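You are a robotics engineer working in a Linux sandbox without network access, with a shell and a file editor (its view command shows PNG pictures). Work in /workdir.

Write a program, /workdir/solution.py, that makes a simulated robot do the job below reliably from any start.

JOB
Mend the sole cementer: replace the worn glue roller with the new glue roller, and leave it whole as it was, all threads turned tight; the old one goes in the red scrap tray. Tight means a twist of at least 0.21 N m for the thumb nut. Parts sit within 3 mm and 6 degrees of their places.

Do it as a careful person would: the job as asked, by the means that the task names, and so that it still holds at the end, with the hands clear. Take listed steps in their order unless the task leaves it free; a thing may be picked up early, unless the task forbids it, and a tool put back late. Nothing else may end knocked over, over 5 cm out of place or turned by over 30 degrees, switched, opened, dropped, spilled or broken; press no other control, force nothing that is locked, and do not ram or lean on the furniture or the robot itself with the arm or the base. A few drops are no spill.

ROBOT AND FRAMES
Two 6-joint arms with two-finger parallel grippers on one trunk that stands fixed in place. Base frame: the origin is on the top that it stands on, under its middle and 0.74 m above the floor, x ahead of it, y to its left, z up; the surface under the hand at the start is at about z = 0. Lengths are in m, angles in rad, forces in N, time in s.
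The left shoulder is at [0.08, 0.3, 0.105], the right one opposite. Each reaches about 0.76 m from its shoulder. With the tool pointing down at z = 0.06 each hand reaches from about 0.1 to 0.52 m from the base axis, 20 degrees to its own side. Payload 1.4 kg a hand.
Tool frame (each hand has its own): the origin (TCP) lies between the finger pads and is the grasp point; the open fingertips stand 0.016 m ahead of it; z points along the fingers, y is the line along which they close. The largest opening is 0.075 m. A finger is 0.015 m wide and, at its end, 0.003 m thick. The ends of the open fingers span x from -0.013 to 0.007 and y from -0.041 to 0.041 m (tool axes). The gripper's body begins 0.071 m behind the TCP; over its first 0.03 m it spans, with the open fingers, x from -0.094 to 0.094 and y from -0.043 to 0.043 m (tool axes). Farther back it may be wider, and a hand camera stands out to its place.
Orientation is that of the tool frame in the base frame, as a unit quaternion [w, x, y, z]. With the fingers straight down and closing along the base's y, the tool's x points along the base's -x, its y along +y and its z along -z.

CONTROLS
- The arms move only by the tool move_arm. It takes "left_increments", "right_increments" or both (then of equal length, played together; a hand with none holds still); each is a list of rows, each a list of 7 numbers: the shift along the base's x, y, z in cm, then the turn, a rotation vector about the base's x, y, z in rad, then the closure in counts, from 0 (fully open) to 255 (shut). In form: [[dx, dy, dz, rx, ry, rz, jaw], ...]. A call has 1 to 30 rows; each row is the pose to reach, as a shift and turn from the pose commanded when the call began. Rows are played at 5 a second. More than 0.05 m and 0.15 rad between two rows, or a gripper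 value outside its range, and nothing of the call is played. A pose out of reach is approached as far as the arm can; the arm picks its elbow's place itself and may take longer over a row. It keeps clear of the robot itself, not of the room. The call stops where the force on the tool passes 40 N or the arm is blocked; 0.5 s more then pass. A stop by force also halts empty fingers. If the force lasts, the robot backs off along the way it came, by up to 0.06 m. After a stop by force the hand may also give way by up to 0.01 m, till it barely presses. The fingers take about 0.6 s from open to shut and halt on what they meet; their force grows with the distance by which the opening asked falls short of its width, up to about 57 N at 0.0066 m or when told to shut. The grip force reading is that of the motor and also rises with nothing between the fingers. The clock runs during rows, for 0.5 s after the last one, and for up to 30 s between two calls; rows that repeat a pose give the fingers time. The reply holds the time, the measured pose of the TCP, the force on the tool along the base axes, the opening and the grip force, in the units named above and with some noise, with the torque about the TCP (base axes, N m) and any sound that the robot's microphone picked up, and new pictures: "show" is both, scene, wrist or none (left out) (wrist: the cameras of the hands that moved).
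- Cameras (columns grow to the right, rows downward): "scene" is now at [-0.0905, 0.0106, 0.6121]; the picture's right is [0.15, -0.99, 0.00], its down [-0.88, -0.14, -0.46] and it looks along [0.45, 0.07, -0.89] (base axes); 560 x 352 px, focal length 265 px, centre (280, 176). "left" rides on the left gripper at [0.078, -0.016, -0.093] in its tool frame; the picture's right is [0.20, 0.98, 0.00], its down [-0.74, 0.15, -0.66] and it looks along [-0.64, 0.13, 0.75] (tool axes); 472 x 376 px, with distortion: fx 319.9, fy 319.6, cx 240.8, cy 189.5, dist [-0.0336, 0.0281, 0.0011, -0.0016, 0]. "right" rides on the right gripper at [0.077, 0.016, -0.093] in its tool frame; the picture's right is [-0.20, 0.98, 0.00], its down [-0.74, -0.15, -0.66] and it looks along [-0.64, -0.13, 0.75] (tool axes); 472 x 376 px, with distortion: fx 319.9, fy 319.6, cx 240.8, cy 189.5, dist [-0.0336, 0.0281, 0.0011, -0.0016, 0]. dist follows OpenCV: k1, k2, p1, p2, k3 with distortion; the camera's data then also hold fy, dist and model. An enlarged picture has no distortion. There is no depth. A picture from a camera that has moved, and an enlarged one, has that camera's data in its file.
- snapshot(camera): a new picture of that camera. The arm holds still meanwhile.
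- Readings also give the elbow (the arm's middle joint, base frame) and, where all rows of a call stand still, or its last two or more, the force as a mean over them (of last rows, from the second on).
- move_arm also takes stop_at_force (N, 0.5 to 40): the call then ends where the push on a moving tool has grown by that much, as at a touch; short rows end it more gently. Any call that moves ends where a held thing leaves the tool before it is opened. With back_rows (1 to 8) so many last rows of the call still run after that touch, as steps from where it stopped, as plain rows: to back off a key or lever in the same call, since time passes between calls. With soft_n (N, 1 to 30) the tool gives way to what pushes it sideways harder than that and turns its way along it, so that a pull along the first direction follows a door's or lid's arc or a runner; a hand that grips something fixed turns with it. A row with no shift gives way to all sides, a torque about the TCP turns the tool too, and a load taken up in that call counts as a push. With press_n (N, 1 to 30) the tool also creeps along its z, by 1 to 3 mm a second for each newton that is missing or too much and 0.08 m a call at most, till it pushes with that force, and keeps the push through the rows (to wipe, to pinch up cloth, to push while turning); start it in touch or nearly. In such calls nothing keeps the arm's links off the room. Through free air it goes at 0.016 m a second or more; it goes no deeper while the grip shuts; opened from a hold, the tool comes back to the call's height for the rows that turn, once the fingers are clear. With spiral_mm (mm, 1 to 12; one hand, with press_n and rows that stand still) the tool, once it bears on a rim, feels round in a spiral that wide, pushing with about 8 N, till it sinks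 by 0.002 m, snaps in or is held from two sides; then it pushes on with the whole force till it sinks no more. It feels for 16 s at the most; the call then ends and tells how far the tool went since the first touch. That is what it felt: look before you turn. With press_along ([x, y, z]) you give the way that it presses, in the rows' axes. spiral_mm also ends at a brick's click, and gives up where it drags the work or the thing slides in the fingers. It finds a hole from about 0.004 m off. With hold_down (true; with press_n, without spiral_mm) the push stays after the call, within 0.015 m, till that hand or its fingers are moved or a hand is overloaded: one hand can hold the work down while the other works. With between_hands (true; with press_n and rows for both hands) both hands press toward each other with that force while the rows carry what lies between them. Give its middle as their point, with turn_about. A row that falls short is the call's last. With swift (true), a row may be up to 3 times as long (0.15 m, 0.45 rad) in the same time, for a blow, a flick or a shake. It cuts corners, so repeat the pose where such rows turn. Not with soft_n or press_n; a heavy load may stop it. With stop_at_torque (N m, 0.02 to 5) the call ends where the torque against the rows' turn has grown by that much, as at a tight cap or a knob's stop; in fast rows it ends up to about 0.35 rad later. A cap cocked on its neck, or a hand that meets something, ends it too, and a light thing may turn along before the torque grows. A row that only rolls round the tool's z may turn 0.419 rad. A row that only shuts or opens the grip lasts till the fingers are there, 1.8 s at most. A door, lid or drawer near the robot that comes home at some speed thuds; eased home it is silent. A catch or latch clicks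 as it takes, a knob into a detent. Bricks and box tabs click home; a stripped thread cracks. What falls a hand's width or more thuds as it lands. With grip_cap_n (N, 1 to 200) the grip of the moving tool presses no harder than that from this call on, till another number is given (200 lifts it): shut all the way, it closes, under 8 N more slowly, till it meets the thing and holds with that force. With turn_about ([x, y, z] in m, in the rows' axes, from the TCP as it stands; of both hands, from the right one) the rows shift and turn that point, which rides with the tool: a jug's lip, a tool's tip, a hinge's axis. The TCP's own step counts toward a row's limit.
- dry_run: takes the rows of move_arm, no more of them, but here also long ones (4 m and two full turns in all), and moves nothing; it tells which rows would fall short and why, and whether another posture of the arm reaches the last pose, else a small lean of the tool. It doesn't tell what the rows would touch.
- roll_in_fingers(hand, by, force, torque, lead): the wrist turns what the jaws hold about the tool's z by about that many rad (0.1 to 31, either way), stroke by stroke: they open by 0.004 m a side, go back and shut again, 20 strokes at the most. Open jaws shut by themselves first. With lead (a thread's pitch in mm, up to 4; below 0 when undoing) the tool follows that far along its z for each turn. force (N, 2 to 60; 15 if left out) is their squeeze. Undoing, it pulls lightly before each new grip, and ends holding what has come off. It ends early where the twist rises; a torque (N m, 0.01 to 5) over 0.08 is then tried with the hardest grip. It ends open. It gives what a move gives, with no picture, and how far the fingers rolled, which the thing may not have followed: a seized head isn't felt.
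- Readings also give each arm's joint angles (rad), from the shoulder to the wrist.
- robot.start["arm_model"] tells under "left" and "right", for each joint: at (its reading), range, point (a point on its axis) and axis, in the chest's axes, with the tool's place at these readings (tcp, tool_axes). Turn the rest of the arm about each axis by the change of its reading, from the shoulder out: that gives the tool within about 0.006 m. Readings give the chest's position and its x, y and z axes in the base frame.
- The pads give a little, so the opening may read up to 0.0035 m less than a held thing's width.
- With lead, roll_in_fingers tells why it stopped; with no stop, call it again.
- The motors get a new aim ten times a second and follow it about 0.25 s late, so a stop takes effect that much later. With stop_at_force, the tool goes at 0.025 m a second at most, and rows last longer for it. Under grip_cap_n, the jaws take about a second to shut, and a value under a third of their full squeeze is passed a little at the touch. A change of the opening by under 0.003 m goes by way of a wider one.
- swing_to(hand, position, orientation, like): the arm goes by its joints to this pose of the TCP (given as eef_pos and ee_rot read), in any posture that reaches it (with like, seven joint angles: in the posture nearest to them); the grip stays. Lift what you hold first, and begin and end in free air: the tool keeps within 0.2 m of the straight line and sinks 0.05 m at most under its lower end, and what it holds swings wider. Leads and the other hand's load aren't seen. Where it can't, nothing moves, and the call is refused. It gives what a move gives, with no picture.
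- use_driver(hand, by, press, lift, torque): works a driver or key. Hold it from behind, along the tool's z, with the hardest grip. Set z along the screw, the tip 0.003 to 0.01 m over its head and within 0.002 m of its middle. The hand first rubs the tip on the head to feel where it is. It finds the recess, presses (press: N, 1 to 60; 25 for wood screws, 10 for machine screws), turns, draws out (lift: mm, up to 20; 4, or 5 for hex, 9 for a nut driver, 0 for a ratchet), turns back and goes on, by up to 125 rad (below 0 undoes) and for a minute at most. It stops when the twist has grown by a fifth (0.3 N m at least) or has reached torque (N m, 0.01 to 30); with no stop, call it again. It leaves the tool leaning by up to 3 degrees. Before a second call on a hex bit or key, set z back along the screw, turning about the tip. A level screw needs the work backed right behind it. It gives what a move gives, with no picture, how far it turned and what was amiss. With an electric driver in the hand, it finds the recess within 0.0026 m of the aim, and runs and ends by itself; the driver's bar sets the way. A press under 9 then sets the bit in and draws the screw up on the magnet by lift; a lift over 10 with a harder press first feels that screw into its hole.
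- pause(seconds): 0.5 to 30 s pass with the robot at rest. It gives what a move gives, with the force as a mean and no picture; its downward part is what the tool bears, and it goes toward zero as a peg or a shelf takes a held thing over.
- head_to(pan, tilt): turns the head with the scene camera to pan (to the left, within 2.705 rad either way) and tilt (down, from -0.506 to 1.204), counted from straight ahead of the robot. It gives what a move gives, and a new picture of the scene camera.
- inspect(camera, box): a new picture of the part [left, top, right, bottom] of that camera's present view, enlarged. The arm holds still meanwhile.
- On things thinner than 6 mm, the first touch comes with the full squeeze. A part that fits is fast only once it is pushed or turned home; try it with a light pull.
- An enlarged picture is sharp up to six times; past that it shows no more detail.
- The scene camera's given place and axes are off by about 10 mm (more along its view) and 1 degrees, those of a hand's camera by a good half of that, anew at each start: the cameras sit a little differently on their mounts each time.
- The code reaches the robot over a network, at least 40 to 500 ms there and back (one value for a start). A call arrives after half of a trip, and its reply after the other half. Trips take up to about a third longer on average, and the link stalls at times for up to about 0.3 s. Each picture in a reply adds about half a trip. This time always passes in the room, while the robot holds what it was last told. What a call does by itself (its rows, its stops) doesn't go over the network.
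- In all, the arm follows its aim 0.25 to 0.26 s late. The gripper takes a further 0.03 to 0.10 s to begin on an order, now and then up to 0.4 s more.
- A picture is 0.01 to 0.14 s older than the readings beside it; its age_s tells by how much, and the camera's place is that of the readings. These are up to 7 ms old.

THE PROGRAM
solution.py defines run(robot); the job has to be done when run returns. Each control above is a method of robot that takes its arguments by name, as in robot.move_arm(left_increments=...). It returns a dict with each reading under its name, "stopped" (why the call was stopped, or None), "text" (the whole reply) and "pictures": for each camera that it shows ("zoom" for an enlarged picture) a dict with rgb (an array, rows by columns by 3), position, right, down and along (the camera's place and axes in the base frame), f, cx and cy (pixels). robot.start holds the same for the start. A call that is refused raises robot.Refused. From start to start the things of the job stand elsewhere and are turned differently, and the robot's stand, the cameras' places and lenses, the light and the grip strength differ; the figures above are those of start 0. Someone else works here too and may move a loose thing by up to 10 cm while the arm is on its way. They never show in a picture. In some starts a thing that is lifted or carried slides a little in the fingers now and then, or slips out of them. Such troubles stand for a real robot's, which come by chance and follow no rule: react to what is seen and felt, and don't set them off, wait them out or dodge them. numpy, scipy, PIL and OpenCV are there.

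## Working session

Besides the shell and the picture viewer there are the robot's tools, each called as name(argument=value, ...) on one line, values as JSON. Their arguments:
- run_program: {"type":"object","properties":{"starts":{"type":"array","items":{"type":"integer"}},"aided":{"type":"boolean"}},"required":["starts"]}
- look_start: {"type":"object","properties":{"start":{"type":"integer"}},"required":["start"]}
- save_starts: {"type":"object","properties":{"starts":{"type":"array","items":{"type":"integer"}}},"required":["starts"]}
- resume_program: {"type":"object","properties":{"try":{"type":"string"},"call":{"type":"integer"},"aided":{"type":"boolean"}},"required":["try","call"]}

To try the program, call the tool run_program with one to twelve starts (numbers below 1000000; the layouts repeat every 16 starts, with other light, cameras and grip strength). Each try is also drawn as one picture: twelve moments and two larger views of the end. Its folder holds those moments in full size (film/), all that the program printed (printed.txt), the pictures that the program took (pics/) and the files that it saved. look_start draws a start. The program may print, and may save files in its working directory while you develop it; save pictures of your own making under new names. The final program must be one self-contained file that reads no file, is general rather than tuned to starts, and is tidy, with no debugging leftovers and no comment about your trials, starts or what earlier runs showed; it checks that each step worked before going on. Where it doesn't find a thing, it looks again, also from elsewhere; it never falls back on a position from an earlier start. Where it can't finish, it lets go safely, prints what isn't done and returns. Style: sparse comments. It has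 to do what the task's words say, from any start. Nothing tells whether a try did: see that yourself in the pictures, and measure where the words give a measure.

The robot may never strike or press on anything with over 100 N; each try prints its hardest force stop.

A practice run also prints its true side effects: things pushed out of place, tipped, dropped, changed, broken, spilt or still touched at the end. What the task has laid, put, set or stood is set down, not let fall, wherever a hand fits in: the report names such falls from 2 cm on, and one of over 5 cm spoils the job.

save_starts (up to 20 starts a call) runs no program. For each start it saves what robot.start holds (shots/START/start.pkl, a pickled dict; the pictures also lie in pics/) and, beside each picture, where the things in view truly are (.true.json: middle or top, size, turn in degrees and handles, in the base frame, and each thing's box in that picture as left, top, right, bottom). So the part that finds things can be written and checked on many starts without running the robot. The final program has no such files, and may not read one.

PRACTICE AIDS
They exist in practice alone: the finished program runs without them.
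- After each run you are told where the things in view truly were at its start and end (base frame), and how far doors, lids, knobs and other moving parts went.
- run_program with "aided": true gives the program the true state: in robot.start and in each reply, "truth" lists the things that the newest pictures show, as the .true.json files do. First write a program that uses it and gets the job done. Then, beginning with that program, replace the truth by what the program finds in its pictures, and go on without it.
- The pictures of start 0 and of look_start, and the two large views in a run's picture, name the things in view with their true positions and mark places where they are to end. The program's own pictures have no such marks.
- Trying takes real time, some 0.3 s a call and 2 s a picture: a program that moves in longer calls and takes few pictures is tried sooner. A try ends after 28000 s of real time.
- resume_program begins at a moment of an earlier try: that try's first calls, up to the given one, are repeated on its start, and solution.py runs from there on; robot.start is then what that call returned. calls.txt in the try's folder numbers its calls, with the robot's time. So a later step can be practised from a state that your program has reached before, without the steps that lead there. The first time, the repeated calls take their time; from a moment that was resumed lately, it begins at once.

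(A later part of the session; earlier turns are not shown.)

```bash
cd /workdir && cat fake.py | head -150; cat build.sh; cat drop.py; cat story.py
```

```text
# crude kinematic stand-in for logic tests:  python3 fake.py START [drop spec ...]
from dev import *
import json,traceback
np.set_printoptions(precision=1,suppress=True,linewidth=200)
def note(kind,name,match,T=None,*a):
    if kind not in('sight','watch') or match<.5: print('  ',kind,name,'%.2f'%match,mmdeg(gap(T,np.eye(4))) if T is not None else '')
def render(T,f,c,size,bodies):
    W,H=size; v=View.__new__(View); v.T=T; v.f=f; v.centre=np.array(c)-.5
    S=2; px=np.stack(np.meshgrid((np.arange(W*S)+.5)/S-.5,(np.arange(H*S)+.5)/S-.5),-1)
    img=np.tile(np.float32(COLOURS['wood']),(H*S,W*S,1)); dep=np.full((H*S,W*S),9.)
    for sh,B in bodies:
        for s in sh:
            P=apply(B,s.corners()); z=apply(inv(T),P)[:,2]
            if z.max()<.01: continue
            p=v.project(P)*S; lo=np.clip(p.min(0)-4,0,[W*S,H*S]).astype(int); hi=np.clip(p.max(0)+6,0,[W*S,H*S]).astype(int)
            if (hi<=lo).any(): continue
            sl=np.s_[lo[1]:hi[1],lo[0]:hi[0]]; r=v.rays(px[sl].reshape(-1,2))
            d,n=s.hit((v.eye-B[:3,3])@B[:3,:3],r@B[:3,:3]); d=d.reshape(dep[sl].shape); n=(n@B[:3,:3].T).reshape(*d.shape,3)
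            m=d<dep[sl]; dep[sl][m]=d[m]; img[sl][m]=np.float32(COLOURS[s.colour])*(0.8+.25*(n[m]@unit(np.array([-.3,.4,1]))))[:,None]
    img=cv2.resize(img,size,interpolation=cv2.INTER_AREA)
    return v,img
class Fake:
    class Refused(Exception): pass
    def __init__(s,k):
        s.start=pickle.load(open(f'shots/{k}/start.pkl','rb')); s.w=w=Mechanic(s); s.n=0
        tr={t['name']:t for t in json.load(open(f'shots/{k}/pics/000_scene.true.json'))['things']}
        w.frame.T=M0
        for p in (w.worn,*w.upper): p.T=w.home(p)
        w.cradle.T=pose((.269,-.206,0)); w.new.T=pose((.269,-.206,.03))
        t=tr['scrap tray']; w.tray.T=pose((*t['centre'][:2],0),turn(Z*(t['yaw']+90)*DEG))
        t=tr['leaflet']; w.leaflet.T=pose(t['centre'],turn(Z*(t['yaw']+90)*DEG)@turn(-Y*54*DEG))
        s.turns={n:0. for n in w.nuts}; s.cmd={a:a.read_pose() for a in w.arms}; s.at=dict(s.cmd); s.wd={a:.075 for a in w.arms}; s.hold={a:None for a in w.arms}
        s.head=View(s.start['pictures']['scene']).read
        s.mount={a:inv(a.read_pose())@View(s.start['pictures'][a.name]).read for a in w.arms}
        s.hook=lambda s,a:None; s.tz={a:0 for a in w.arms}
    def pic(s,T,f,c,size,arm=None):
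        v,img=render(T,f,c,size,[(p.shape,p.T) for p in s.w.parts])
        if arm:
            for pts in fingers(s.wd[arm]): cv2.fillPoly(img,[np.int32(v.project(apply(s.at[arm],pts*MM))*16)],(30,30,30),cv2.LINE_AA,4)
        img=np.clip(img+np.random.normal(0,2,img.shape),0,255).astype(np.uint8); s.last=img
        return dict(rgb=img,position=T[:3,3],right=T[:3,0],down=T[:3,1],along=T[:3,2],f=f,cx=c[0],cy=c[1])
    def reply(s,stopped=None,text='',**pics):
        r=dict(stopped=stopped,text=text,pictures=pics); s.n+=1
        for a in s.w.arms:
            T=s.at[a]; r[a.name+'_eef_pos']=T[:3,3]; r[a.name+'_ee_rot']=np.roll(Rotation.from_matrix(T[:3,:3]).as_quat(),1)
            r[a.name+'_width']=s.wd[a]; r[a.name+'_joint angles']=np.insert(a.q,2,0); r[a.name+'_ft_torque']=[0,0,s.tz[a]]
        return r
    def head_to(s,pan,tilt):
        R=turn(Z*pan)@turn(Y*tilt)@np.array([-Y,-Z,X]).T; s.head=pose(s.head[:3,3],R)
        return s.reply(scene=s.pic(s.head,265,(280,176),(560,352)))
    def inspect(s,camera,box):
        k=560/(box[2]-box[0]); return s.reply(zoom=s.pic(s.head,265*k,((280-box[0])*k,(176-box[1])*k),(560,352)))
    def dry_run(s,**k): return dict(stopped=None,text='every row is in reach')
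    def snapshot(s,camera):
        a=s.w.arms[camera=='right']; return s.reply(**{camera:s.pic(s.at[a]@s.mount[a],320,(240,189),(472,376),a)})
    def move_arm(s,left_increments=None,right_increments=None,**o):
        w=s.w; a=w.arms[left_increments is None]; rows=np.array(left_increments or right_increments); assert 0<len(rows)<=30,len(rows)
        c0=s.cmd[a]; stop=None; text=''; jaw=.075*(1-rows[-1,6]/255); p=s.hold[a]
        if p and jaw>s.wd[a]:
            s.hold[a]=None
            if not(p in s.turns and s.turns[p]<6):
                m=w.misfit(p)
                if norm(m[:2])<.004 and p not in s.turns: p.T=p.aligned(w.home(p),p.T)
                else:
                    down=min(p.lies,key=lambda l:p.T[2,:3]@l); T0=p.T
                    if p in s.turns and abs(p.T[2,2])<.5: down=unit(-p.T[2,:3]*[1,1,0])
                    p.T=pose(p.T[:3,3],swing(p.T[:3,:3]@down,-Z)@p.T[:3,:3]); p.T=shifted(p.T,-Z*Relief(w.known([p])).headroom(apply(p.T,p.surface)))
                    print('      SIM released',p.name,'moved',mmdeg(gap(p.T,T0)),'at',p.T[:3,3]/MM,'down',down)
            p=None
        if not p:
            s.wd[a]=jaw
            if jaw==0:
                for q in w.loose[1:]:
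                    L=apply(inv(s.at[a])@q.T,q.surface); m=(L[:,0]>-.013)&(L[:,0]<.006)&(abs(L[:,1])<.037)&(abs(L[:,2]-.005)<.01)
                    if m.any() and not(p and q.T[2,3]<p.T[2,3]):
                        s.wd[a]=np.ptp(L[m,1])-.0003; s.hold[a]=p=q; q.held=inv(s.at[a])@q.T
                        if q not in s.turns or s.turns[q]>=6: print('      SIM grip',q.name,'off %.1f'%((L[m,1].max()+L[m,1].min())/2/MM))
        rel=Relief([t for t in w.known([p])],0)
        for r in rows:
            T=s.cmd[a]=nudged(c0,r[:6]*[.01,.01,.01,1,1,1]); s.tz[a]=0
            aim=a.solve(T,a.q); T=a.forward(aim-np.clip(aim-a.q,-a.STICTION,a.STICTION))[0]
            if p:
                N=T@p.held; H=w.home(p); near=norm((N-H)[:2,3])<.005
                if p in s.turns and near and (s.turns[p]<6 or N[2,3]<H[2,3]+.0076):
                    d=yaw_of(N@inv(p.T))/2/np.pi; s.turns[p]=min(s.turns[p]+d,6); s.tz[a]=max(0,-s.turns[p])*360*.025
                    T=shifted(T,H[:3,3]+Z*s.turns[p]*.00125-N[:3,3])
                    if o.get('stop_at_torque') and s.tz[a]>.12: stop='torque'
                elif near: T=shifted(T,Z*max(0,H[2,3]-N[2,3]))
                else:
                    h=rel.headroom(apply(N,p.surface))
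                    if h<-.009: print('      SIM load hits',p.name,h)
                    T=shifted(T,Z*max(0,-h))
                p.T=T@p.held
            h=rel.headroom(apply(T,hand_surface(round(s.wd[a]/MM))))
            if h<-.001: print('      SIM hand hits %.1f'%(h/MM),T[:3,3]/MM)
            a.q=a.solve(T,a.q)
            if (a.q<a.limits[:,0]).any() or (a.q>a.limits[:,1]).any(): print('      SIM out of reach',a.q,T[:3,3]/MM)
            s.at[a]=T
            if p and s.hook(s,a): s.hold[a]=None; s.wd[a]=0; stop='left the tool'
            if stop: s.cmd[a]=T; break
        return s.reply(stop,text)
def staged(b,r):
    for k in r: yield k
import dev; dev.note=note; dev.staged=staged
def dropper(specs):
    # spec: (index in loose, min z, position, rotvec deg)
    def hook(s,a):
        p=s.hold[a]
        for sp in specs:
            if s.w.loose[sp[0]] is p and norm((p.T-s.w.home(p))[:2,3])>.03:
                specs.remove(sp); p.T=pose(np.r_[np.array(sp[1])*MM,.3],turn(Z*sp[3]*DEG)@swing(unit(np.array(sp[2],float)),-Z)); p.T=shifted(p.T,-Z*Relief(s.w.known([p])).headroom(apply(p.T,p.surface))); print('      SIM DROP',p.name,p.T[:3,3]/MM); return True
    return hook
if __name__=='__main__':
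    r=Fake(sys.argv[1]); r.hook=dropper([eval(x) for x in sys.argv[2:]]); t=time.time(); run(r); print('calls',r.n,'time',time.time()-t)
#!/bin/bash
cd /workdir; cat src/*.py $1 devfoot.py > solution.py; python3 -m py_compile solution.py

# ---- dev: emulated slip-outs
DROPS = dict(n=2, carries=range(14), count=-1, last=None, went=0)
def inject(spy, k):
    b = TRUTH.get('b')
    if not b: return
    D = DROPS
    if 'plan' not in D:
        rng = np.random.default_rng(int(spy.start['pictures']['scene']['rgb'].astype(int).sum()))
        D['plan'] = {int(c): rng.uniform(0.01, 0.42) for c in rng.choice(list(D['carries']), D['n'], replace=False)}; say('DROPPLAN', D['plan']); D['seen'] = []
    key = [x for x in k if x.endswith('increments')][0]; arm = b.arms[key.startswith('right')]
    if not arm.load: return
    tag = (id(arm.load), b.new.seated)
    if tag not in D['seen']: D['seen'].append(tag); D['went'] = 0
    c = D['seen'].index(tag)
    if c not in D['plan']: return
    rows = np.array(k[key]); went = D['went'] + np.cumsum(norm(np.diff(np.r_[np.zeros((1, 3)), rows[:, :3]], axis=0))) / 100; D['went'] = went[-1]
    if went[-1] < D['plan'][c]: return
    i = int(np.argmax(went >= D['plan'].pop(c))); w = arm.width
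    jaw = float(255 * (1 - min(w + 0.008, .075) / .075)); still = rows[i, :6].tolist()
    r = spy.move_arm(**{key: rows[:i + 1].tolist()})
    cmd = nudged(arm.forward(arm.aim)[0], rows[i, :6] * [.01, .01, .01, 1, 1, 1]); b.link.readings.update(r)
    back = (gap(arm.read_pose(), cmd) * [100, 100, 100, 1, 1, 1]).tolist()
    spy.move_arm(**{key: [[0.] * 6 + [jaw]] * 3})
    r = dict(spy.move_arm(**{key: [back + [255.]] * 5})); r['stopped'] = 'the held thing left the tool'
    say('DROP', c, arm.load.name, 'from', apply(pose([.175, .07, 0]) @ inv(b.frame.T), (nudged(arm.read_pose(), arm.error(arm.solve(arm.read_pose(), arm.q))) @ arm.load.held)[:3, 3]) / MM, 'width', r[arm.name + '_width'])
    return r
# story.py RUN... : short account of a run
import sys,glob,re
for g in sys.argv[1:]:
  for d in sorted(glob.glob('runs/'+g+'*')):
    out=[]
    short=lambda s:s.replace('the ','').replace('thumb ','').replace(' glue roller','').replace('gap ','').replace('bridge ','').replace(' roller','').replace(' is not where it was',' gone').replace(' out of fingers','').strip()
    for l in open(d+'/log.txt'):
        m=re.search(r'===== round (\d+)',l)
        if m: r=m[1]
        if '-----' in l and 'bearings' not in l: out.append(r+':'+short(l.split('-----')[1]))
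        if 'TROUBLE' in l and 'slipped' not in l or 'TROUBLE' in l and 'DROP' not in out[-1]: out.append('!'+short(l.split('TROUBLE')[1])[:60])
        if ' DROP ' in l: out.append('DROP@'+str([round(float(x)) for x in l.split('[')[2].split(']')[0].split()]).replace(' ',''))
        if 'Traceback' in l: out.append('CRASH')
        if ' real ' in l: out.append(l.split(']')[1].strip())
    s=' '.join(out); print(d[5:],s[:1000],'...'+s[-30:] if len(s)>1000 else '')
```

```bash
cd /workdir && rm -rf tmp/src_v8 && cp -r src tmp/src_v8 && ./build.sh
```

```text
(no output)
```

run_program(starts=[230,309,234,235,236,237,238,239,240,241,242,243], aided=true)

```text
start 230: the program ran to its end; ended at 1659 s after 909 calls; force stops 0; side effects: none; picture: runs/023_start230/film.png
truly, at the start (base frame, m): new glue roller middle [0.269, -0.206, 0.03], turned -90.0 degrees; bridge plate middle [0.175, 0.07, 0.132], turned -90.0 degrees; gap block middle [0.175, -0.014, 0.094], turned -90.0 degrees; gap block middle [0.175, 0.154, 0.094], turned 90.0 degrees; thumb nut middle [0.151, 0.004, 0.134], turned -90.0 degrees; thumb nut middle [0.199, 0.136, 0.134], turned -90.0 degrees; worn glue roller middle [0.175, 0.074, 0.052], turned -90.0 degrees; red scrap tray top [0.281, 0.352, 0.004], turned -88.0 degrees; scrap tray middle [0.281, 0.352, 0.018], turned -88.0 degrees; leaflet middle [0.499, 0.072, 0.133], turned -86.0 degrees; heel block middle [-0.05, 0.29, 0.032], turned 179.0 degrees
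truly, at the end (base frame, m): new glue roller middle [0.175, 0.073, 0.052], turned -90.0 degrees; pressure roller middle [0.174, 0.071, 0.098], turned -90.0 degrees; bridge plate middle [0.175, 0.069, 0.132], turned -90.0 degrees; gap block middle [0.176, -0.014, 0.094], turned -90.0 degrees; gap block middle [0.175, 0.155, 0.094], turned 90.0 degrees; thumb nut middle [0.151, 0.004, 0.133], turned -89.0 degrees; thumb nut middle [0.199, 0.136, 0.133], turned -81.0 degrees; worn glue roller middle [0.277, 0.345, 0.026], turned 92.0 degrees; red scrap tray top [0.281, 0.352, 0.004], turned -88.0 degrees; scrap tray middle [0.281, 0.352, 0.018], turned -88.0 degrees; leaflet middle [0.499, 0.072, 0.133], turned -86.0 degrees; heel block middle [-0.05, 0.29, 0.032], turned 179.0 degrees
The glue roller is replaced, both thumb nuts are tight and the worn roller lies in the scrap tray.

start 309: the program ran to its end; ended at 1513 s after 892 calls; force stops 0; side effects: none; picture: runs/023_start309/film.png
truly, at the start (base frame, m): new glue roller middle [0.269, -0.206, 0.03], turned -90.0 degrees; bridge plate middle [0.175, 0.07, 0.132], turned -90.0 degrees; gap block middle [0.175, -0.014, 0.094], turned -90.0 degrees; gap block middle [0.175, 0.154, 0.094], turned 90.0 degrees; thumb nut middle [0.151, 0.004, 0.134], turned -90.0 degrees; thumb nut middle [0.199, 0.136, 0.134], turned -90.0 degrees; worn glue roller middle [0.175, 0.074, 0.052], turned -90.0 degrees; red scrap tray top [0.245, 0.396, 0.004], turned -96.0 degrees; leaflet middle [0.504, 0.167, 0.133], turned -86.0 degrees; scrap tray middle [0.245, 0.396, 0.018], turned -96.0 degrees
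truly, at the end (base frame, m): new glue roller middle [0.175, 0.073, 0.052], turned -90.0 degrees; pressure roller middle [0.175, 0.07, 0.098], turned -90.0 degrees; bridge plate middle [0.175, 0.07, 0.132], turned -90.0 degrees; gap block middle [0.174, -0.014, 0.094], turned -90.0 degrees; gap block middle [0.176, 0.155, 0.094], turned 90.0 degrees; thumb nut middle [0.151, 0.004, 0.133], turned -89.0 degrees; thumb nut middle [0.199, 0.136, 0.133], turned -62.0 degrees; worn glue roller middle [0.24, 0.39, 0.026], turned 85.0 degrees; red scrap tray top [0.245, 0.397, 0.004], turned -96.0 degrees; scrap tray middle [0.245, 0.397, 0.018], turned -96.0 degrees; leaflet middle [0.504, 0.167, 0.133], turned -86.0 degrees; heel block middle [-0.05, 0.29, 0.032], turned 179.0 degrees
The glue roller is replaced, both thumb nuts are tight and the worn roller lies in the scrap tray.

start 234: the program ran to its end; ended at 1433 s after 851 calls; force stops 0; side effects: none; picture: runs/023_start234/film.png
truly, at the start (base frame, m): new glue roller middle [0.269, -0.206, 0.03], turned -90.0 degrees; bridge plate middle [0.175, 0.07, 0.132], turned -90.0 degrees; gap block middle [0.175, -0.014, 0.094], turned -90.0 degrees; gap block middle [0.175, 0.154, 0.094], turned 90.0 degrees; thumb nut middle [0.151, 0.004, 0.134], turned -90.0 degrees; thumb nut middle [0.199, 0.136, 0.134], turned -90.0 degrees; worn glue roller middle [0.175, 0.074, 0.052], turned -90.0 degrees; red scrap tray top [0.309, 0.386, 0.004], turned -113.0 degrees; scrap tray middle [0.309, 0.386, 0.018], turned -113.0 degrees; leaflet middle [0.531, 0.008, 0.133], turned -90.0 degrees
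truly, at the end (base frame, m): new glue roller middle [0.175, 0.075, 0.052], turned -90.0 degrees; pressure roller middle [0.175, 0.07, 0.098], turned -90.0 degrees; bridge plate middle [0.176, 0.069, 0.132], turned -90.0 degrees; gap block middle [0.175, -0.014, 0.094], turned -90.0 degrees; gap block middle [0.175, 0.155, 0.094], turned 90.0 degrees; thumb nut middle [0.151, 0.004, 0.133], turned -81.0 degrees; thumb nut middle [0.199, 0.136, 0.133], turned -78.0 degrees; worn glue roller middle [0.303, 0.383, 0.026], turned 68.0 degrees; scrap tray middle [0.309, 0.387, 0.018], turned -113.0 degrees; heel block middle [-0.05, 0.29, 0.032], turned 179.0 degrees; leaflet middle [0.531, 0.008, 0.133], turned -90.0 degrees
The glue roller is replaced, both thumb nuts are tight and the worn roller lies in the scrap tray.

start 235: the program ran to its end; ended at 1831 s after 886 calls; force stops 0; side effects: none; picture: runs/023_start235/film.png
truly, at the start (base frame, m): new glue roller middle [0.269, -0.206, 0.03], turned -90.0 degrees; bridge plate middle [0.175, 0.07, 0.132], turned -90.0 degrees; gap block middle [0.175, -0.014, 0.094], turned -90.0 degrees; gap block middle [0.175, 0.154, 0.094], turned 90.0 degrees; thumb nut middle [0.151, 0.004, 0.134], turned -90.0 degrees; thumb nut middle [0.199, 0.136, 0.134], turned -90.0 degrees; worn glue roller middle [0.175, 0.074, 0.052], turned -90.0 degrees; red scrap tray top [0.248, 0.392, 0.004], turned -81.0 degrees; scrap tray middle [0.248, 0.392, 0.018], turned -81.0 degrees; leaflet middle [0.503, 0.14, 0.133], turned -83.0 degrees; heel block middle [-0.05, 0.29, 0.032], turned 179.0 degrees
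truly, at the end (base frame, m): new glue roller middle [0.175, 0.073, 0.052], turned -90.0 degrees; pressure roller middle [0.175, 0.07, 0.098], turned -90.0 degrees; bridge plate middle [0.174, 0.071, 0.132], turned -90.0 degrees; gap block middle [0.175, -0.015, 0.094], turned -90.0 degrees; gap block middle [0.175, 0.154, 0.094], turned 90.0 degrees; thumb nut middle [0.151, 0.004, 0.133], turned -80.0 degrees; thumb nut middle [0.199, 0.136, 0.133], turned -81.0 degrees; worn glue roller middle [0.249, 0.386, 0.026], turned 100.0 degrees; red scrap tray top [0.248, 0.392, 0.004], turned -81.0 degrees; scrap tray middle [0.248, 0.392, 0.018], turned -81.0 degrees; leaflet middle [0.503, 0.14, 0.133], turned -83.0 degrees; heel block middle [-0.05, 0.29, 0.032], turned 179.0 degrees
The glue roller is replaced, both thumb nuts are tight and the worn roller lies in the scrap tray.

start 236: the program ran to its end; ended at 1659 s after 839 calls; force stops 0; side effects: none; picture: runs/023_start236/film.png
truly, at the start (base frame, m): new glue roller middle [0.269, -0.206, 0.03], turned -90.0 degrees; bridge plate middle [0.175, 0.07, 0.132], turned -90.0 degrees; gap block middle [0.175, -0.014, 0.094], turned -90.0 degrees; gap block middle [0.175, 0.154, 0.094], turned 90.0 degrees; thumb nut middle [0.151, 0.004, 0.134], turned -90.0 degrees; thumb nut middle [0.199, 0.136, 0.134], turned -90.0 degrees; worn glue roller middle [0.175, 0.074, 0.052], turned -90.0 degrees; leaflet middle [0.532, 0.141, 0.133], turned -94.0 degrees; scrap tray middle [0.249, 0.405, 0.018], turned -107.0 degrees
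truly, at the end (base frame, m): new glue roller middle [0.175, 0.074, 0.052], turned -90.0 degrees; pressure roller middle [0.175, 0.071, 0.098], turned -90.0 degrees; bridge plate middle [0.175, 0.071, 0.132], turned -90.0 degrees; gap block middle [0.175, -0.014, 0.094], turned -90.0 degrees; gap block middle [0.176, 0.155, 0.094], turned 90.0 degrees; thumb nut middle [0.151, 0.004, 0.133], turned -74.0 degrees; thumb nut middle [0.199, 0.136, 0.133], turned -79.0 degrees; worn glue roller middle [0.244, 0.402, 0.026], turned 73.0 degrees; scrap tray middle [0.249, 0.406, 0.018], turned -107.0 degrees; leaflet middle [0.532, 0.141, 0.133], turned -94.0 degrees; heel block middle [-0.05, 0.29, 0.032], turned 179.0 degrees
The glue roller is replaced, both thumb nuts are tight and the worn roller lies in the scrap tray.

start 237: the program ran to its end; ended at 1634 s after 935 calls; force stops 0; side effects: none; picture: runs/023_start237/film.png
truly, at the start (base frame, m): new glue roller middle [0.269, -0.206, 0.03], turned -90.0 degrees; bridge plate middle [0.175, 0.07, 0.132], turned -90.0 degrees; gap block middle [0.175, -0.014, 0.094], turned -90.0 degrees; gap block middle [0.175, 0.154, 0.094], turned 90.0 degrees; thumb nut middle [0.151, 0.004, 0.134], turned -90.0 degrees; thumb nut middle [0.199, 0.136, 0.134], turned -90.0 degrees; worn glue roller middle [0.175, 0.074, 0.052], turned -90.0 degrees; scrap tray middle [0.245, 0.425, 0.018], turned -73.0 degrees; leaflet middle [0.533, 0.007, 0.133], turned -86.0 degrees
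truly, at the end (base frame, m): new glue roller middle [0.175, 0.074, 0.052], turned -90.0 degrees; pressure roller middle [0.176, 0.07, 0.098], turned -90.0 degrees; bridge plate middle [0.175, 0.071, 0.132], turned -90.0 degrees; gap block middle [0.176, -0.014, 0.094], turned -90.0 degrees; gap block middle [0.176, 0.154, 0.094], turned 90.0 degrees; thumb nut middle [0.151, 0.004, 0.133], turned -84.0 degrees; thumb nut middle [0.199, 0.136, 0.133], turned -81.0 degrees; worn glue roller middle [0.246, 0.415, 0.026], turned 107.0 degrees; red scrap tray top [0.245, 0.425, 0.004], turned -73.0 degrees; scrap tray middle [0.245, 0.425, 0.018], turned -73.0 degrees; heel block middle [-0.05, 0.29, 0.032], turned 179.0 degrees; leaflet middle [0.533, 0.007, 0.133], turned -86.0 degrees
The glue roller is replaced, both thumb nuts are tight and the worn roller lies in the scrap tray.

start 238: the program ran to its end; ended at 1917 s after 1129 calls; force stops 0; side effects: none; picture: runs/023_start238/film.png
truly, at the start (base frame, m): new glue roller middle [0.269, -0.206, 0.03], turned -90.0 degrees; bridge plate middle [0.175, 0.07, 0.132], turned -90.0 degrees; gap block middle [0.175, -0.014, 0.094], turned -90.0 degrees; gap block middle [0.175, 0.154, 0.094], turned 90.0 degrees; thumb nut middle [0.151, 0.004, 0.134], turned -90.0 degrees; thumb nut middle [0.199, 0.136, 0.134], turned -90.0 degrees; worn glue roller middle [0.175, 0.074, 0.052], turned -90.0 degrees; red scrap tray top [0.312, 0.396, 0.004], turned -75.0 degrees; scrap tray middle [0.312, 0.396, 0.018], turned -75.0 degrees; leaflet middle [0.512, 0.038, 0.133], turned -87.0 degrees
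truly, at the end (base frame, m): new glue roller middle [0.175, 0.075, 0.052], turned -90.0 degrees; pressure roller middle [0.175, 0.07, 0.098], turned -90.0 degrees; bridge plate middle [0.175, 0.071, 0.132], turned -90.0 degrees; gap block middle [0.176, -0.014, 0.094], turned -90.0 degrees; gap block middle [0.175, 0.154, 0.094], turned 90.0 degrees; thumb nut middle [0.151, 0.004, 0.133], turned -70.0 degrees; thumb nut middle [0.199, 0.136, 0.133], turned -103.0 degrees; worn glue roller middle [0.313, 0.403, 0.026], turned -75.0 degrees; red scrap tray top [0.312, 0.396, 0.004], turned -75.0 degrees; scrap tray middle [0.312, 0.396, 0.018], turned -75.0 degrees; leaflet middle [0.512, 0.038, 0.133], turned -87.0 degrees; heel block middle [-0.05, 0.29, 0.032], turned 179.0 degrees
The glue roller is replaced, both thumb nuts are tight and the worn roller lies in the scrap tray.

start 239: the program ran to its end; ended at 1700 s after 872 calls; force stops 0; side effects: none; picture: runs/023_start239/film.png
truly, at the start (base frame, m): new glue roller middle [0.269, -0.206, 0.03], turned -90.0 degrees; bridge plate middle [0.175, 0.07, 0.132], turned -90.0 degrees; gap block middle [0.175, -0.014, 0.094], turned -90.0 degrees; gap block middle [0.175, 0.154, 0.094], turned 90.0 degrees; thumb nut middle [0.151, 0.004, 0.134], turned -90.0 degrees; thumb nut middle [0.199, 0.136, 0.134], turned -90.0 degrees; worn glue roller middle [0.175, 0.074, 0.052], turned -90.0 degrees; red scrap tray top [0.354, 0.397, 0.004], turned -70.0 degrees; scrap tray middle [0.354, 0.397, 0.018], turned -70.0 degrees; leaflet middle [0.515, -0.031, 0.133], turned -91.0 degrees
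truly, at the end (base frame, m): new glue roller middle [0.175, 0.074, 0.052], turned -90.0 degrees; pressure roller middle [0.176, 0.071, 0.098], turned -90.0 degrees; bridge plate middle [0.175, 0.07, 0.132], turned -90.0 degrees; gap block middle [0.175, -0.014, 0.094], turned -90.0 degrees; gap block middle [0.176, 0.155, 0.094], turned 90.0 degrees; thumb nut middle [0.151, 0.004, 0.133], turned -106.0 degrees; thumb nut middle [0.199, 0.136, 0.133], turned -73.0 degrees; worn glue roller middle [0.354, 0.388, 0.026], turned 109.0 degrees; red scrap tray top [0.354, 0.397, 0.004], turned -70.0 degrees; scrap tray middle [0.354, 0.397, 0.018], turned -70.0 degrees; heel block middle [-0.05, 0.29, 0.032], turned 179.0 degrees; leaflet middle [0.515, -0.031, 0.133], turned -91.0 degrees
The glue roller is replaced, both thumb nuts are tight and the worn roller lies in the scrap tray.

start 240: the program ran to its end; ended at 1496 s after 967 calls; force stops 0; side effects: none; picture: runs/023_start240/film.png
truly, at the start (base frame, m): new glue roller middle [0.269, -0.206, 0.03], turned -90.0 degrees; bridge plate middle [0.175, 0.07, 0.132], turned -90.0 degrees; gap block middle [0.175, -0.014, 0.094], turned -90.0 degrees; gap block middle [0.175, 0.154, 0.094], turned 90.0 degrees; thumb nut middle [0.151, 0.004, 0.134], turned -90.0 degrees; thumb nut middle [0.199, 0.136, 0.134], turned -90.0 degrees; worn glue roller middle [0.175, 0.074, 0.052], turned -90.0 degrees; red scrap tray top [0.262, 0.386, 0.004], turned -124.0 degrees; scrap tray middle [0.262, 0.386, 0.018], turned -124.0 degrees; leaflet middle [0.538, 0.087, 0.133], turned -90.0 degrees
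truly, at the end (base frame, m): new glue roller middle [0.175, 0.074, 0.052], turned -90.0 degrees; pressure roller middle [0.175, 0.07, 0.098], turned -90.0 degrees; bridge plate middle [0.175, 0.071, 0.132], turned -90.0 degrees; gap block middle [0.176, -0.014, 0.094], turned -90.0 degrees; gap block middle [0.175, 0.154, 0.094], turned 90.0 degrees; thumb nut middle [0.151, 0.004, 0.133], turned -66.0 degrees; thumb nut middle [0.199, 0.136, 0.133], turned -62.0 degrees; worn glue roller middle [0.254, 0.38, 0.026], turned 56.0 degrees; scrap tray middle [0.264, 0.387, 0.018], turned -124.0 degrees; leaflet middle [0.538, 0.087, 0.133], turned -90.0 degrees; heel block middle [-0.05, 0.29, 0.032], turned 179.0 degrees
The glue roller is replaced, both thumb nuts are tight and the worn roller lies in the scrap tray.

start 241: the program ran to its end; ended at 1350 s after 843 calls; force stops 0; side effects: none; picture: runs/023_start241/film.png
truly, at the start (base frame, m): new glue roller middle [0.269, -0.206, 0.03], turned -90.0 degrees; bridge plate middle [0.175, 0.07, 0.132], turned -90.0 degrees; gap block middle [0.175, -0.014, 0.094], turned -90.0 degrees; gap block middle [0.175, 0.154, 0.094], turned 90.0 degrees; thumb nut middle [0.151, 0.004, 0.134], turned -90.0 degrees; thumb nut middle [0.199, 0.136, 0.134], turned -90.0 degrees; worn glue roller middle [0.175, 0.074, 0.052], turned -90.0 degrees; leaflet middle [0.534, 0.156, 0.133], turned -88.0 degrees; scrap tray middle [0.226, 0.383, 0.018], turned -117.0 degrees
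truly, at the end (base frame, m): new glue roller middle [0.175, 0.074, 0.052], turned -90.0 degrees; pressure roller middle [0.175, 0.071, 0.098], turned -90.0 degrees; bridge plate middle [0.176, 0.071, 0.132], turned -90.0 degrees; gap block middle [0.175, -0.014, 0.094], turned -90.0 degrees; gap block middle [0.175, 0.155, 0.094], turned 90.0 degrees; thumb nut middle [0.151, 0.004, 0.133], turned -91.0 degrees; thumb nut middle [0.199, 0.136, 0.133], turned -82.0 degrees; worn glue roller middle [0.222, 0.382, 0.026], turned 64.0 degrees; scrap tray middle [0.226, 0.383, 0.018], turned -117.0 degrees; leaflet middle [0.534, 0.156, 0.133], turned -88.0 degrees; heel block middle [-0.05, 0.29, 0.032], turned 179.0 degrees
The glue roller is replaced, both thumb nuts are tight and the worn roller lies in the scrap tray.

start 242: the program ran to its end; ended at 1583 s after 947 calls; force stops 0; side effects: none; picture: runs/023_start242/film.png
truly, at the start (base frame, m): new glue roller middle [0.269, -0.206, 0.03], turned -90.0 degrees; bridge plate middle [0.175, 0.07, 0.132], turned -90.0 degrees; gap block middle [0.175, -0.014, 0.094], turned -90.0 degrees; gap block middle [0.175, 0.154, 0.094], turned 90.0 degrees; thumb nut middle [0.151, 0.004, 0.134], turned -90.0 degrees; thumb nut middle [0.199, 0.136, 0.134], turned -90.0 degrees; worn glue roller middle [0.175, 0.074, 0.052], turned -90.0 degrees; leaflet middle [0.521, 0.185, 0.133], turned -95.0 degrees; scrap tray middle [0.272, 0.414, 0.018], turned -79.0 degrees
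truly, at the end (base frame, m): new glue roller middle [0.175, 0.073, 0.052], turned -90.0 degrees; pressure roller middle [0.175, 0.071, 0.098], turned -90.0 degrees; bridge plate middle [0.175, 0.07, 0.132], turned -90.0 degrees; gap block middle [0.175, -0.014, 0.094], turned -90.0 degrees; gap block middle [0.175, 0.155, 0.094], turned 90.0 degrees; thumb nut middle [0.151, 0.004, 0.133], turned -88.0 degrees; thumb nut middle [0.199, 0.136, 0.133], turned -127.0 degrees; worn glue roller middle [0.269, 0.404, 0.026], turned 102.0 degrees; red scrap tray top [0.272, 0.414, 0.004], turned -79.0 degrees; scrap tray middle [0.272, 0.414, 0.018], turned -79.0 degrees; leaflet middle [0.521, 0.185, 0.133], turned -95.0 degrees; heel block middle [-0.05, 0.29, 0.032], turned 179.0 degrees
The glue roller is replaced, both thumb nuts are tight and the worn roller lies in the scrap tray.

start 243: the program ran to its end; ended at 1386 s after 837 calls; force stops 0; side effects: none; picture: runs/023_start243/film.png
truly, at the start (base frame, m): new glue roller middle [0.269, -0.206, 0.03], turned -90.0 degrees; bridge plate middle [0.175, 0.07, 0.132], turned -90.0 degrees; gap block middle [0.175, -0.014, 0.094], turned -90.0 degrees; gap block middle [0.175, 0.154, 0.094], turned 90.0 degrees; thumb nut middle [0.151, 0.004, 0.134], turned -90.0 degrees; thumb nut middle [0.199, 0.136, 0.134], turned -90.0 degrees; worn glue roller middle [0.175, 0.074, 0.052], turned -90.0 degrees; red scrap tray top [0.286, 0.376, 0.004], turned -89.0 degrees; scrap tray middle [0.286, 0.376, 0.018], turned -89.0 degrees; leaflet middle [0.52, 0.029, 0.133], turned -97.0 degrees
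truly, at the end (base frame, m): new glue roller middle [0.175, 0.075, 0.052], turned -90.0 degrees; pressure roller middle [0.174, 0.071, 0.098], turned -90.0 degrees; bridge plate middle [0.175, 0.07, 0.132], turned -90.0 degrees; gap block middle [0.175, -0.014, 0.094], turned -90.0 degrees; gap block middle [0.176, 0.155, 0.094], turned 90.0 degrees; thumb nut middle [0.151, 0.004, 0.133], turned -150.0 degrees; thumb nut middle [0.199, 0.136, 0.133], turned -77.0 degrees; worn glue roller middle [0.292, 0.369, 0.026], turned 92.0 degrees; red scrap tray top [0.286, 0.376, 0.004], turned -89.0 degrees; scrap tray middle [0.286, 0.376, 0.018], turned -89.0 degrees; heel block middle [-0.05, 0.29, 0.032], turned 179.0 degrees; leaflet middle [0.52, 0.029, 0.133], turned -97.0 degrees
The glue roller is replaced, both thumb nuts are tight and the worn roller lies in the scrap tray.
```

```bash
cd /workdir && python3 story.py 023; grep -h " pull " runs/023_start*/log.txt | awk '{for(i=1;i<=NF;i++) if($i=="pull") printf "%s ", $(i+1)}' | fold -w 200
```

```text
023_start230 0:park nut 1:park nut 2:park plate 3:park pressure 4:park block 5:park block 6:scrap worn 7:fit new 8:fit block 9:fit block 10:fit pressure !pressure gone 11:park pressure !pressure gone 12:park pressure 13:fit pressure 14:fit plate 15:fit nut 16:fit nut real 2819 cpu 142 
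023_start234 0:park nut 1:park nut 2:park plate 3:park pressure 4:park block 5:park block 6:scrap worn 7:fit new 8:fit block 9:fit block 10:fit pressure 11:fit plate 12:fit nut 13:fit nut real 2640 cpu 129 
023_start235 0:park nut 1:park nut 2:park plate 3:park pressure 4:park block 5:park block 6:scrap worn 7:fit new 8:fit block 9:fit block 10:fit pressure 11:fit plate !plate slipped 12:fit plate 13:fit nut 14:fit nut real 3101 cpu 135 
023_start236 0:park nut 1:park nut 2:park plate 3:park pressure 4:park block 5:park block 6:scrap worn 7:fit new 8:fit block 9:fit block 10:fit pressure 11:fit plate 12:fit nut 13:fit nut real 2813 cpu 128 
023_start237 0:park nut 1:park nut 2:park plate 3:park pressure 4:park block 5:park block 6:scrap worn 7:fit new 8:fit block 9:fit block 10:fit pressure !pressure slipped 11:park pressure 12:fit pressure !pressure gone 13:fit pressure 14:fit plate 15:fit nut 16:fit nut real 2814 cpu 166 
023_start238 0:park nut 1:park nut 2:park plate 3:park pressure 4:park block 5:park block 6:scrap worn 7:fit new !new slipped 8:park new !new lies where no hand can take it 9:park block 10:park new 11:fit new !fingers miss new 12:fit new 13:fit block !block gone 14:fit block !block slipped 15:fit block 16:fit block 17:fit pressure !pressure slipped 18:fit pressure 19:fit plate 20:fit nut 21:fit nut real 3162 cpu 189 
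023_start239 0:park nut 1:park nut 2:park plate 3:park pressure 4:park block 5:park block 6:scrap worn 7:fit new 8:fit block 9:fit block 10:fit pressure 11:fit plate 12:fit nut 13:fit nut real 2840 cpu 134 
023_start240 0:park nut 1:park nut 2:park plate 3:park pressure 4:park block 5:park block 6:scrap worn 7:fit new 8:fit block 9:fit block !block gone 10:fit block 11:fit pressure 12:fit plate 13:fit nut 14:fit nut real 2757 cpu 148 
023_start241 0:park nut 1:park nut 2:park plate 3:park pressure 4:park block 5:park block 6:scrap worn 7:fit new 8:fit block 9:fit block 10:fit pressure 11:fit plate 12:fit nut 13:fit nut real 2550 cpu 124 
023_start242 0:park nut 1:park nut 2:park plate 3:park pressure 4:park block 5:park block 6:scrap worn 7:fit new 8:fit block 9:fit block 10:fit pressure 11:fit plate !plate slipped 12:fit plate 13:fit nut 14:fit nut real 2931 cpu 134 
023_start243 0:park nut 1:park nut 2:park plate 3:park pressure 4:park block 5:park block 6:scrap worn 7:fit new 8:fit block 9:fit block 10:fit pressure 11:fit plate 12:fit nut 13:fit nut real 2724 cpu 127 
023_start309 0:park nut 1:park nut 2:park plate 3:park pressure 4:park block 5:park block 6:scrap worn 7:fit new 8:fit block 9:fit block 10:fit pressure 11:fit plate 12:fit nut 13:fit nut real 2862 cpu 129 
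1.1 1.4 12.5 16.9 0.2 0.6 11.2 16.3 1.0 1.2 1.7 1.6 13.7 13.8 -1.0 -1.0 9.1 15.1 0.6 0.9 1.6 1.9 12.0 18.2 0.2 0.3 12.6 16.0 1.7 1.5 1.8 1.9 14.6 17.1 -0.4 -0.2 11.4 16.0 1.4 1.3 1.2 1.0 12.5 18.7 -0.
7 -0.8 11.1 15.9 1.1 0.7 1.0 1.3 12.1 15.9 -0.2 -0.3 14.0 17.7 1.5 1.5 1.2 1.7 10.5 16.1 0.2 -0.0 13.0 17.5 1.9 1.5 0.7 0.9 1.6 11.6 19.3 -0.9 -0.2 -0.4 10.9 15.2 10.5 14.7 1.6 0.9 1.6 1.3 12.4 17.3 0
.0 -0.1 12.3 17.4 1.2 0.9 1.3 1.3 12.6 18.1 -0.1 -0.1 10.8 14.9 1.9 0.5 0.9 1.5 13.9 19.2 -0.1 -0.5 9.3 14.8 1.0 2.2 1.1 1.3 13.3 17.6 -0.3 -0.1 -0.3 12.3 16.6 9.0 15.4 0.8 0.7 
```

```bash
cd /workdir && for s in 242 243 240 309 239; do echo == $s; grep -E "twist|strokes|turned" runs/023_start$s/log.txt | cut -c1-110 | tail -24; done
```

```text
== 242
[749] turned [  0.3   1.3   8.5   0.4  -0.7 -74.3] [-4. 21.  9.]
[820] twist 47 0.21 j6 -2.3 0.0283
[821] twist 43 0.18 j6 -2.7 0.0283
[822] twist 39 0.15 j6 -3.1 0.0283
[823] twist 35 0.27 j6 -3.5 0.0283
[824] twist 31 0.35 j6 -3.9 0.0283
[825] twist 27 0.39 j6 -4.6 0.0283
[826] twist 23 0.56 j6 -5.0 0.0283
[827] twist 19 0.6 j6 -5.2 0.0283
[827] strokes 15 75.0
[864] turned [ -0.4   0.3   7.2   1.5  -0.8 -86.8] [-97.  -2.   7.]
[873] twist -87 0.04 j6 -0.1 0.028
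[874] twist -91 0.07 j6 -0.0 0.028
[923] twist -65 0.19 j6 1.6 0.028
[924] twist -69 0.22 j6 2.1 0.028
[925] twist -73 0.34 j6 2.5 0.028
[926] twist -77 0.35 j6 2.7 0.028
[927] twist -81 0.47 j6 3.2 0.0276
[928] twist -85 0.35 j6 2.7 0.0273
[929] twist -89 0.42 j6 3.5 0.0269
[936] twist 83 0.34 j6 3.3 0.0269
[937] twist 79 0.63 j6 4.3 0.0269
[938] twist 75 0.72 j6 5.1 0.0269
[938] strokes 13 88.0
== 243
[100] strokes 13 88.0
[190] strokes 13 88.0
[665] turned [  0.4   0.2   7.5  -0.2  -0.3 -87.6] [ 8. 14.  7.]
[722] twist -70 0.15 j6 -2.2 0.0285
[723] twist -74 0.22 j6 -2.8 0.0285
[724] twist -78 0.3 j6 -3.2 0.0281
[725] twist -82 0.38 j6 -3.5 0.0281
[726] twist -86 0.45 j6 -4.3 0.0281
[727] twist -90 0.5 j6 -4.2 0.0281
[727] strokes 12 88.0
[761] turned [ -1.5   1.    8.9   0.6   0.4 -87.3] [-44.  -4.   8.]
[824] twist 31 0.18 j6 1.7 0.0281
[825] twist 27 0.22 j6 2.1 0.0281
[826] twist 23 0.29 j6 2.6 0.0281
[827] twist 19 0.41 j6 2.7 0.0281
[828] twist 15 0.48 j6 3.2 0.0281
[829] twist 11 0.48 j6 4.0 0.0281
[829] strokes 13 88.0
== 240
[129] strokes 19 59.99999999999999
[248] strokes 19 59.99999999999999
[737] turned [ -0.2  -1.5  13.4  -0.7  -1.3 -59.1] [ -1. -12.   3.]
[749] turned [  0.6   1.3   8.8  -0.1  -0.4 -58.9] [-16.  -5.   5.]
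[834] twist -20 0.18 j6 -2.5 0.0275
[835] twist -24 0.26 j6 -2.8 0.0275
[836] twist -28 0.33 j6 -3.0 0.0275
[837] twist -32 0.39 j6 -3.5 0.0273
[838] twist -36 0.49 j6 -4.1 0.0273
[839] twist -40 0.5 j6 -4.5 0.0273
[839] strokes 18 59.99999999999999
[868] turned [ -1.    0.1   7.7   0.5  -0.1 -59.5] [ 5. 13.  7.]
[953] twist -27 0.2 j6 2.5 0.0286
[954] twist -31 0.22 j6 2.8 0.0286
[955] twist -35 0.28 j6 3.0 0.0286
[956] twist -39 0.36 j6 3.5 0.0286
[957] twist -43 0.39 j6 4.1 0.0286
[958] twist -47 0.57 j6 4.5 0.0286
[959] twist -51 0.53 j6 5.0 0.0286
[959] strokes 18 59.99999999999999
== 309
[100] strokes 13 88.0
[219] strokes 19 59.99999999999999
[681] turned [  0.3  -1.9  13.   -0.7  -1.3 -59.5] [ -7. -12.   1.]
[694] turned [  0.4   1.1   8.1  -0.4  -0.7 -59.3] [-8. 37.  8.]
[779] twist -24 0.16 j6 -1.9 0.0278
[780] twist -28 0.26 j6 -2.4 0.0278
[781] twist -32 0.33 j6 -2.8 0.0278
[782] twist -36 0.4 j6 -3.1 0.0278
[783] twist -40 0.54 j6 -3.4 0.0278
[784] twist -44 0.53 j6 -3.8 0.0278
[784] strokes 18 59.99999999999999
[815] turned [ -0.3   0.1   7.    0.6   0.  -87.2] [-86.   9.   8.]
[872] twist -73 0.22 j6 2.1 0.0269
[873] twist -77 0.25 j6 2.7 0.0269
[874] twist -81 0.31 j6 3.0 0.0269
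[875] twist -85 0.46 j6 3.1 0.0269
[876] twist -89 0.42 j6 3.7 0.0269
[883] twist 84 0.56 j6 3.1 0.0269
[884] twist 80 0.61 j6 4.2 0.0269
[884] strokes 13 88.0
== 239
[118] strokes 15 75.0
[210] strokes 13 88.0
[693] turned [  0.5   0.3   8.4  -0.5  -0.7 -87.4] [ 9. 15. 11.]
[750] twist -68 0.25 j6 -1.8 0.028
[751] twist -72 0.21 j6 -1.9 0.028
[752] twist -76 0.39 j6 -2.6 0.028
[753] twist -80 0.43 j6 -3.0 0.028
[754] twist -84 0.46 j6 -3.2 0.028
[754] strokes 12 88.0
[788] turned [ -1.7   0.6   8.6   0.5   0.2 -74.2] [  7. -16.   7.]
[855] twist -72 0.16 j6 1.2 0.0288
[856] twist -76 0.3 j6 1.8 0.0288
[861] twist 70 0.21 j6 1.8 0.028
[862] twist 66 0.42 j6 2.4 0.028
[863] twist 62 0.46 j6 2.9 0.028
[864] twist 58 0.48 j6 3.3 0.028
[864] strokes 15 75.0
```

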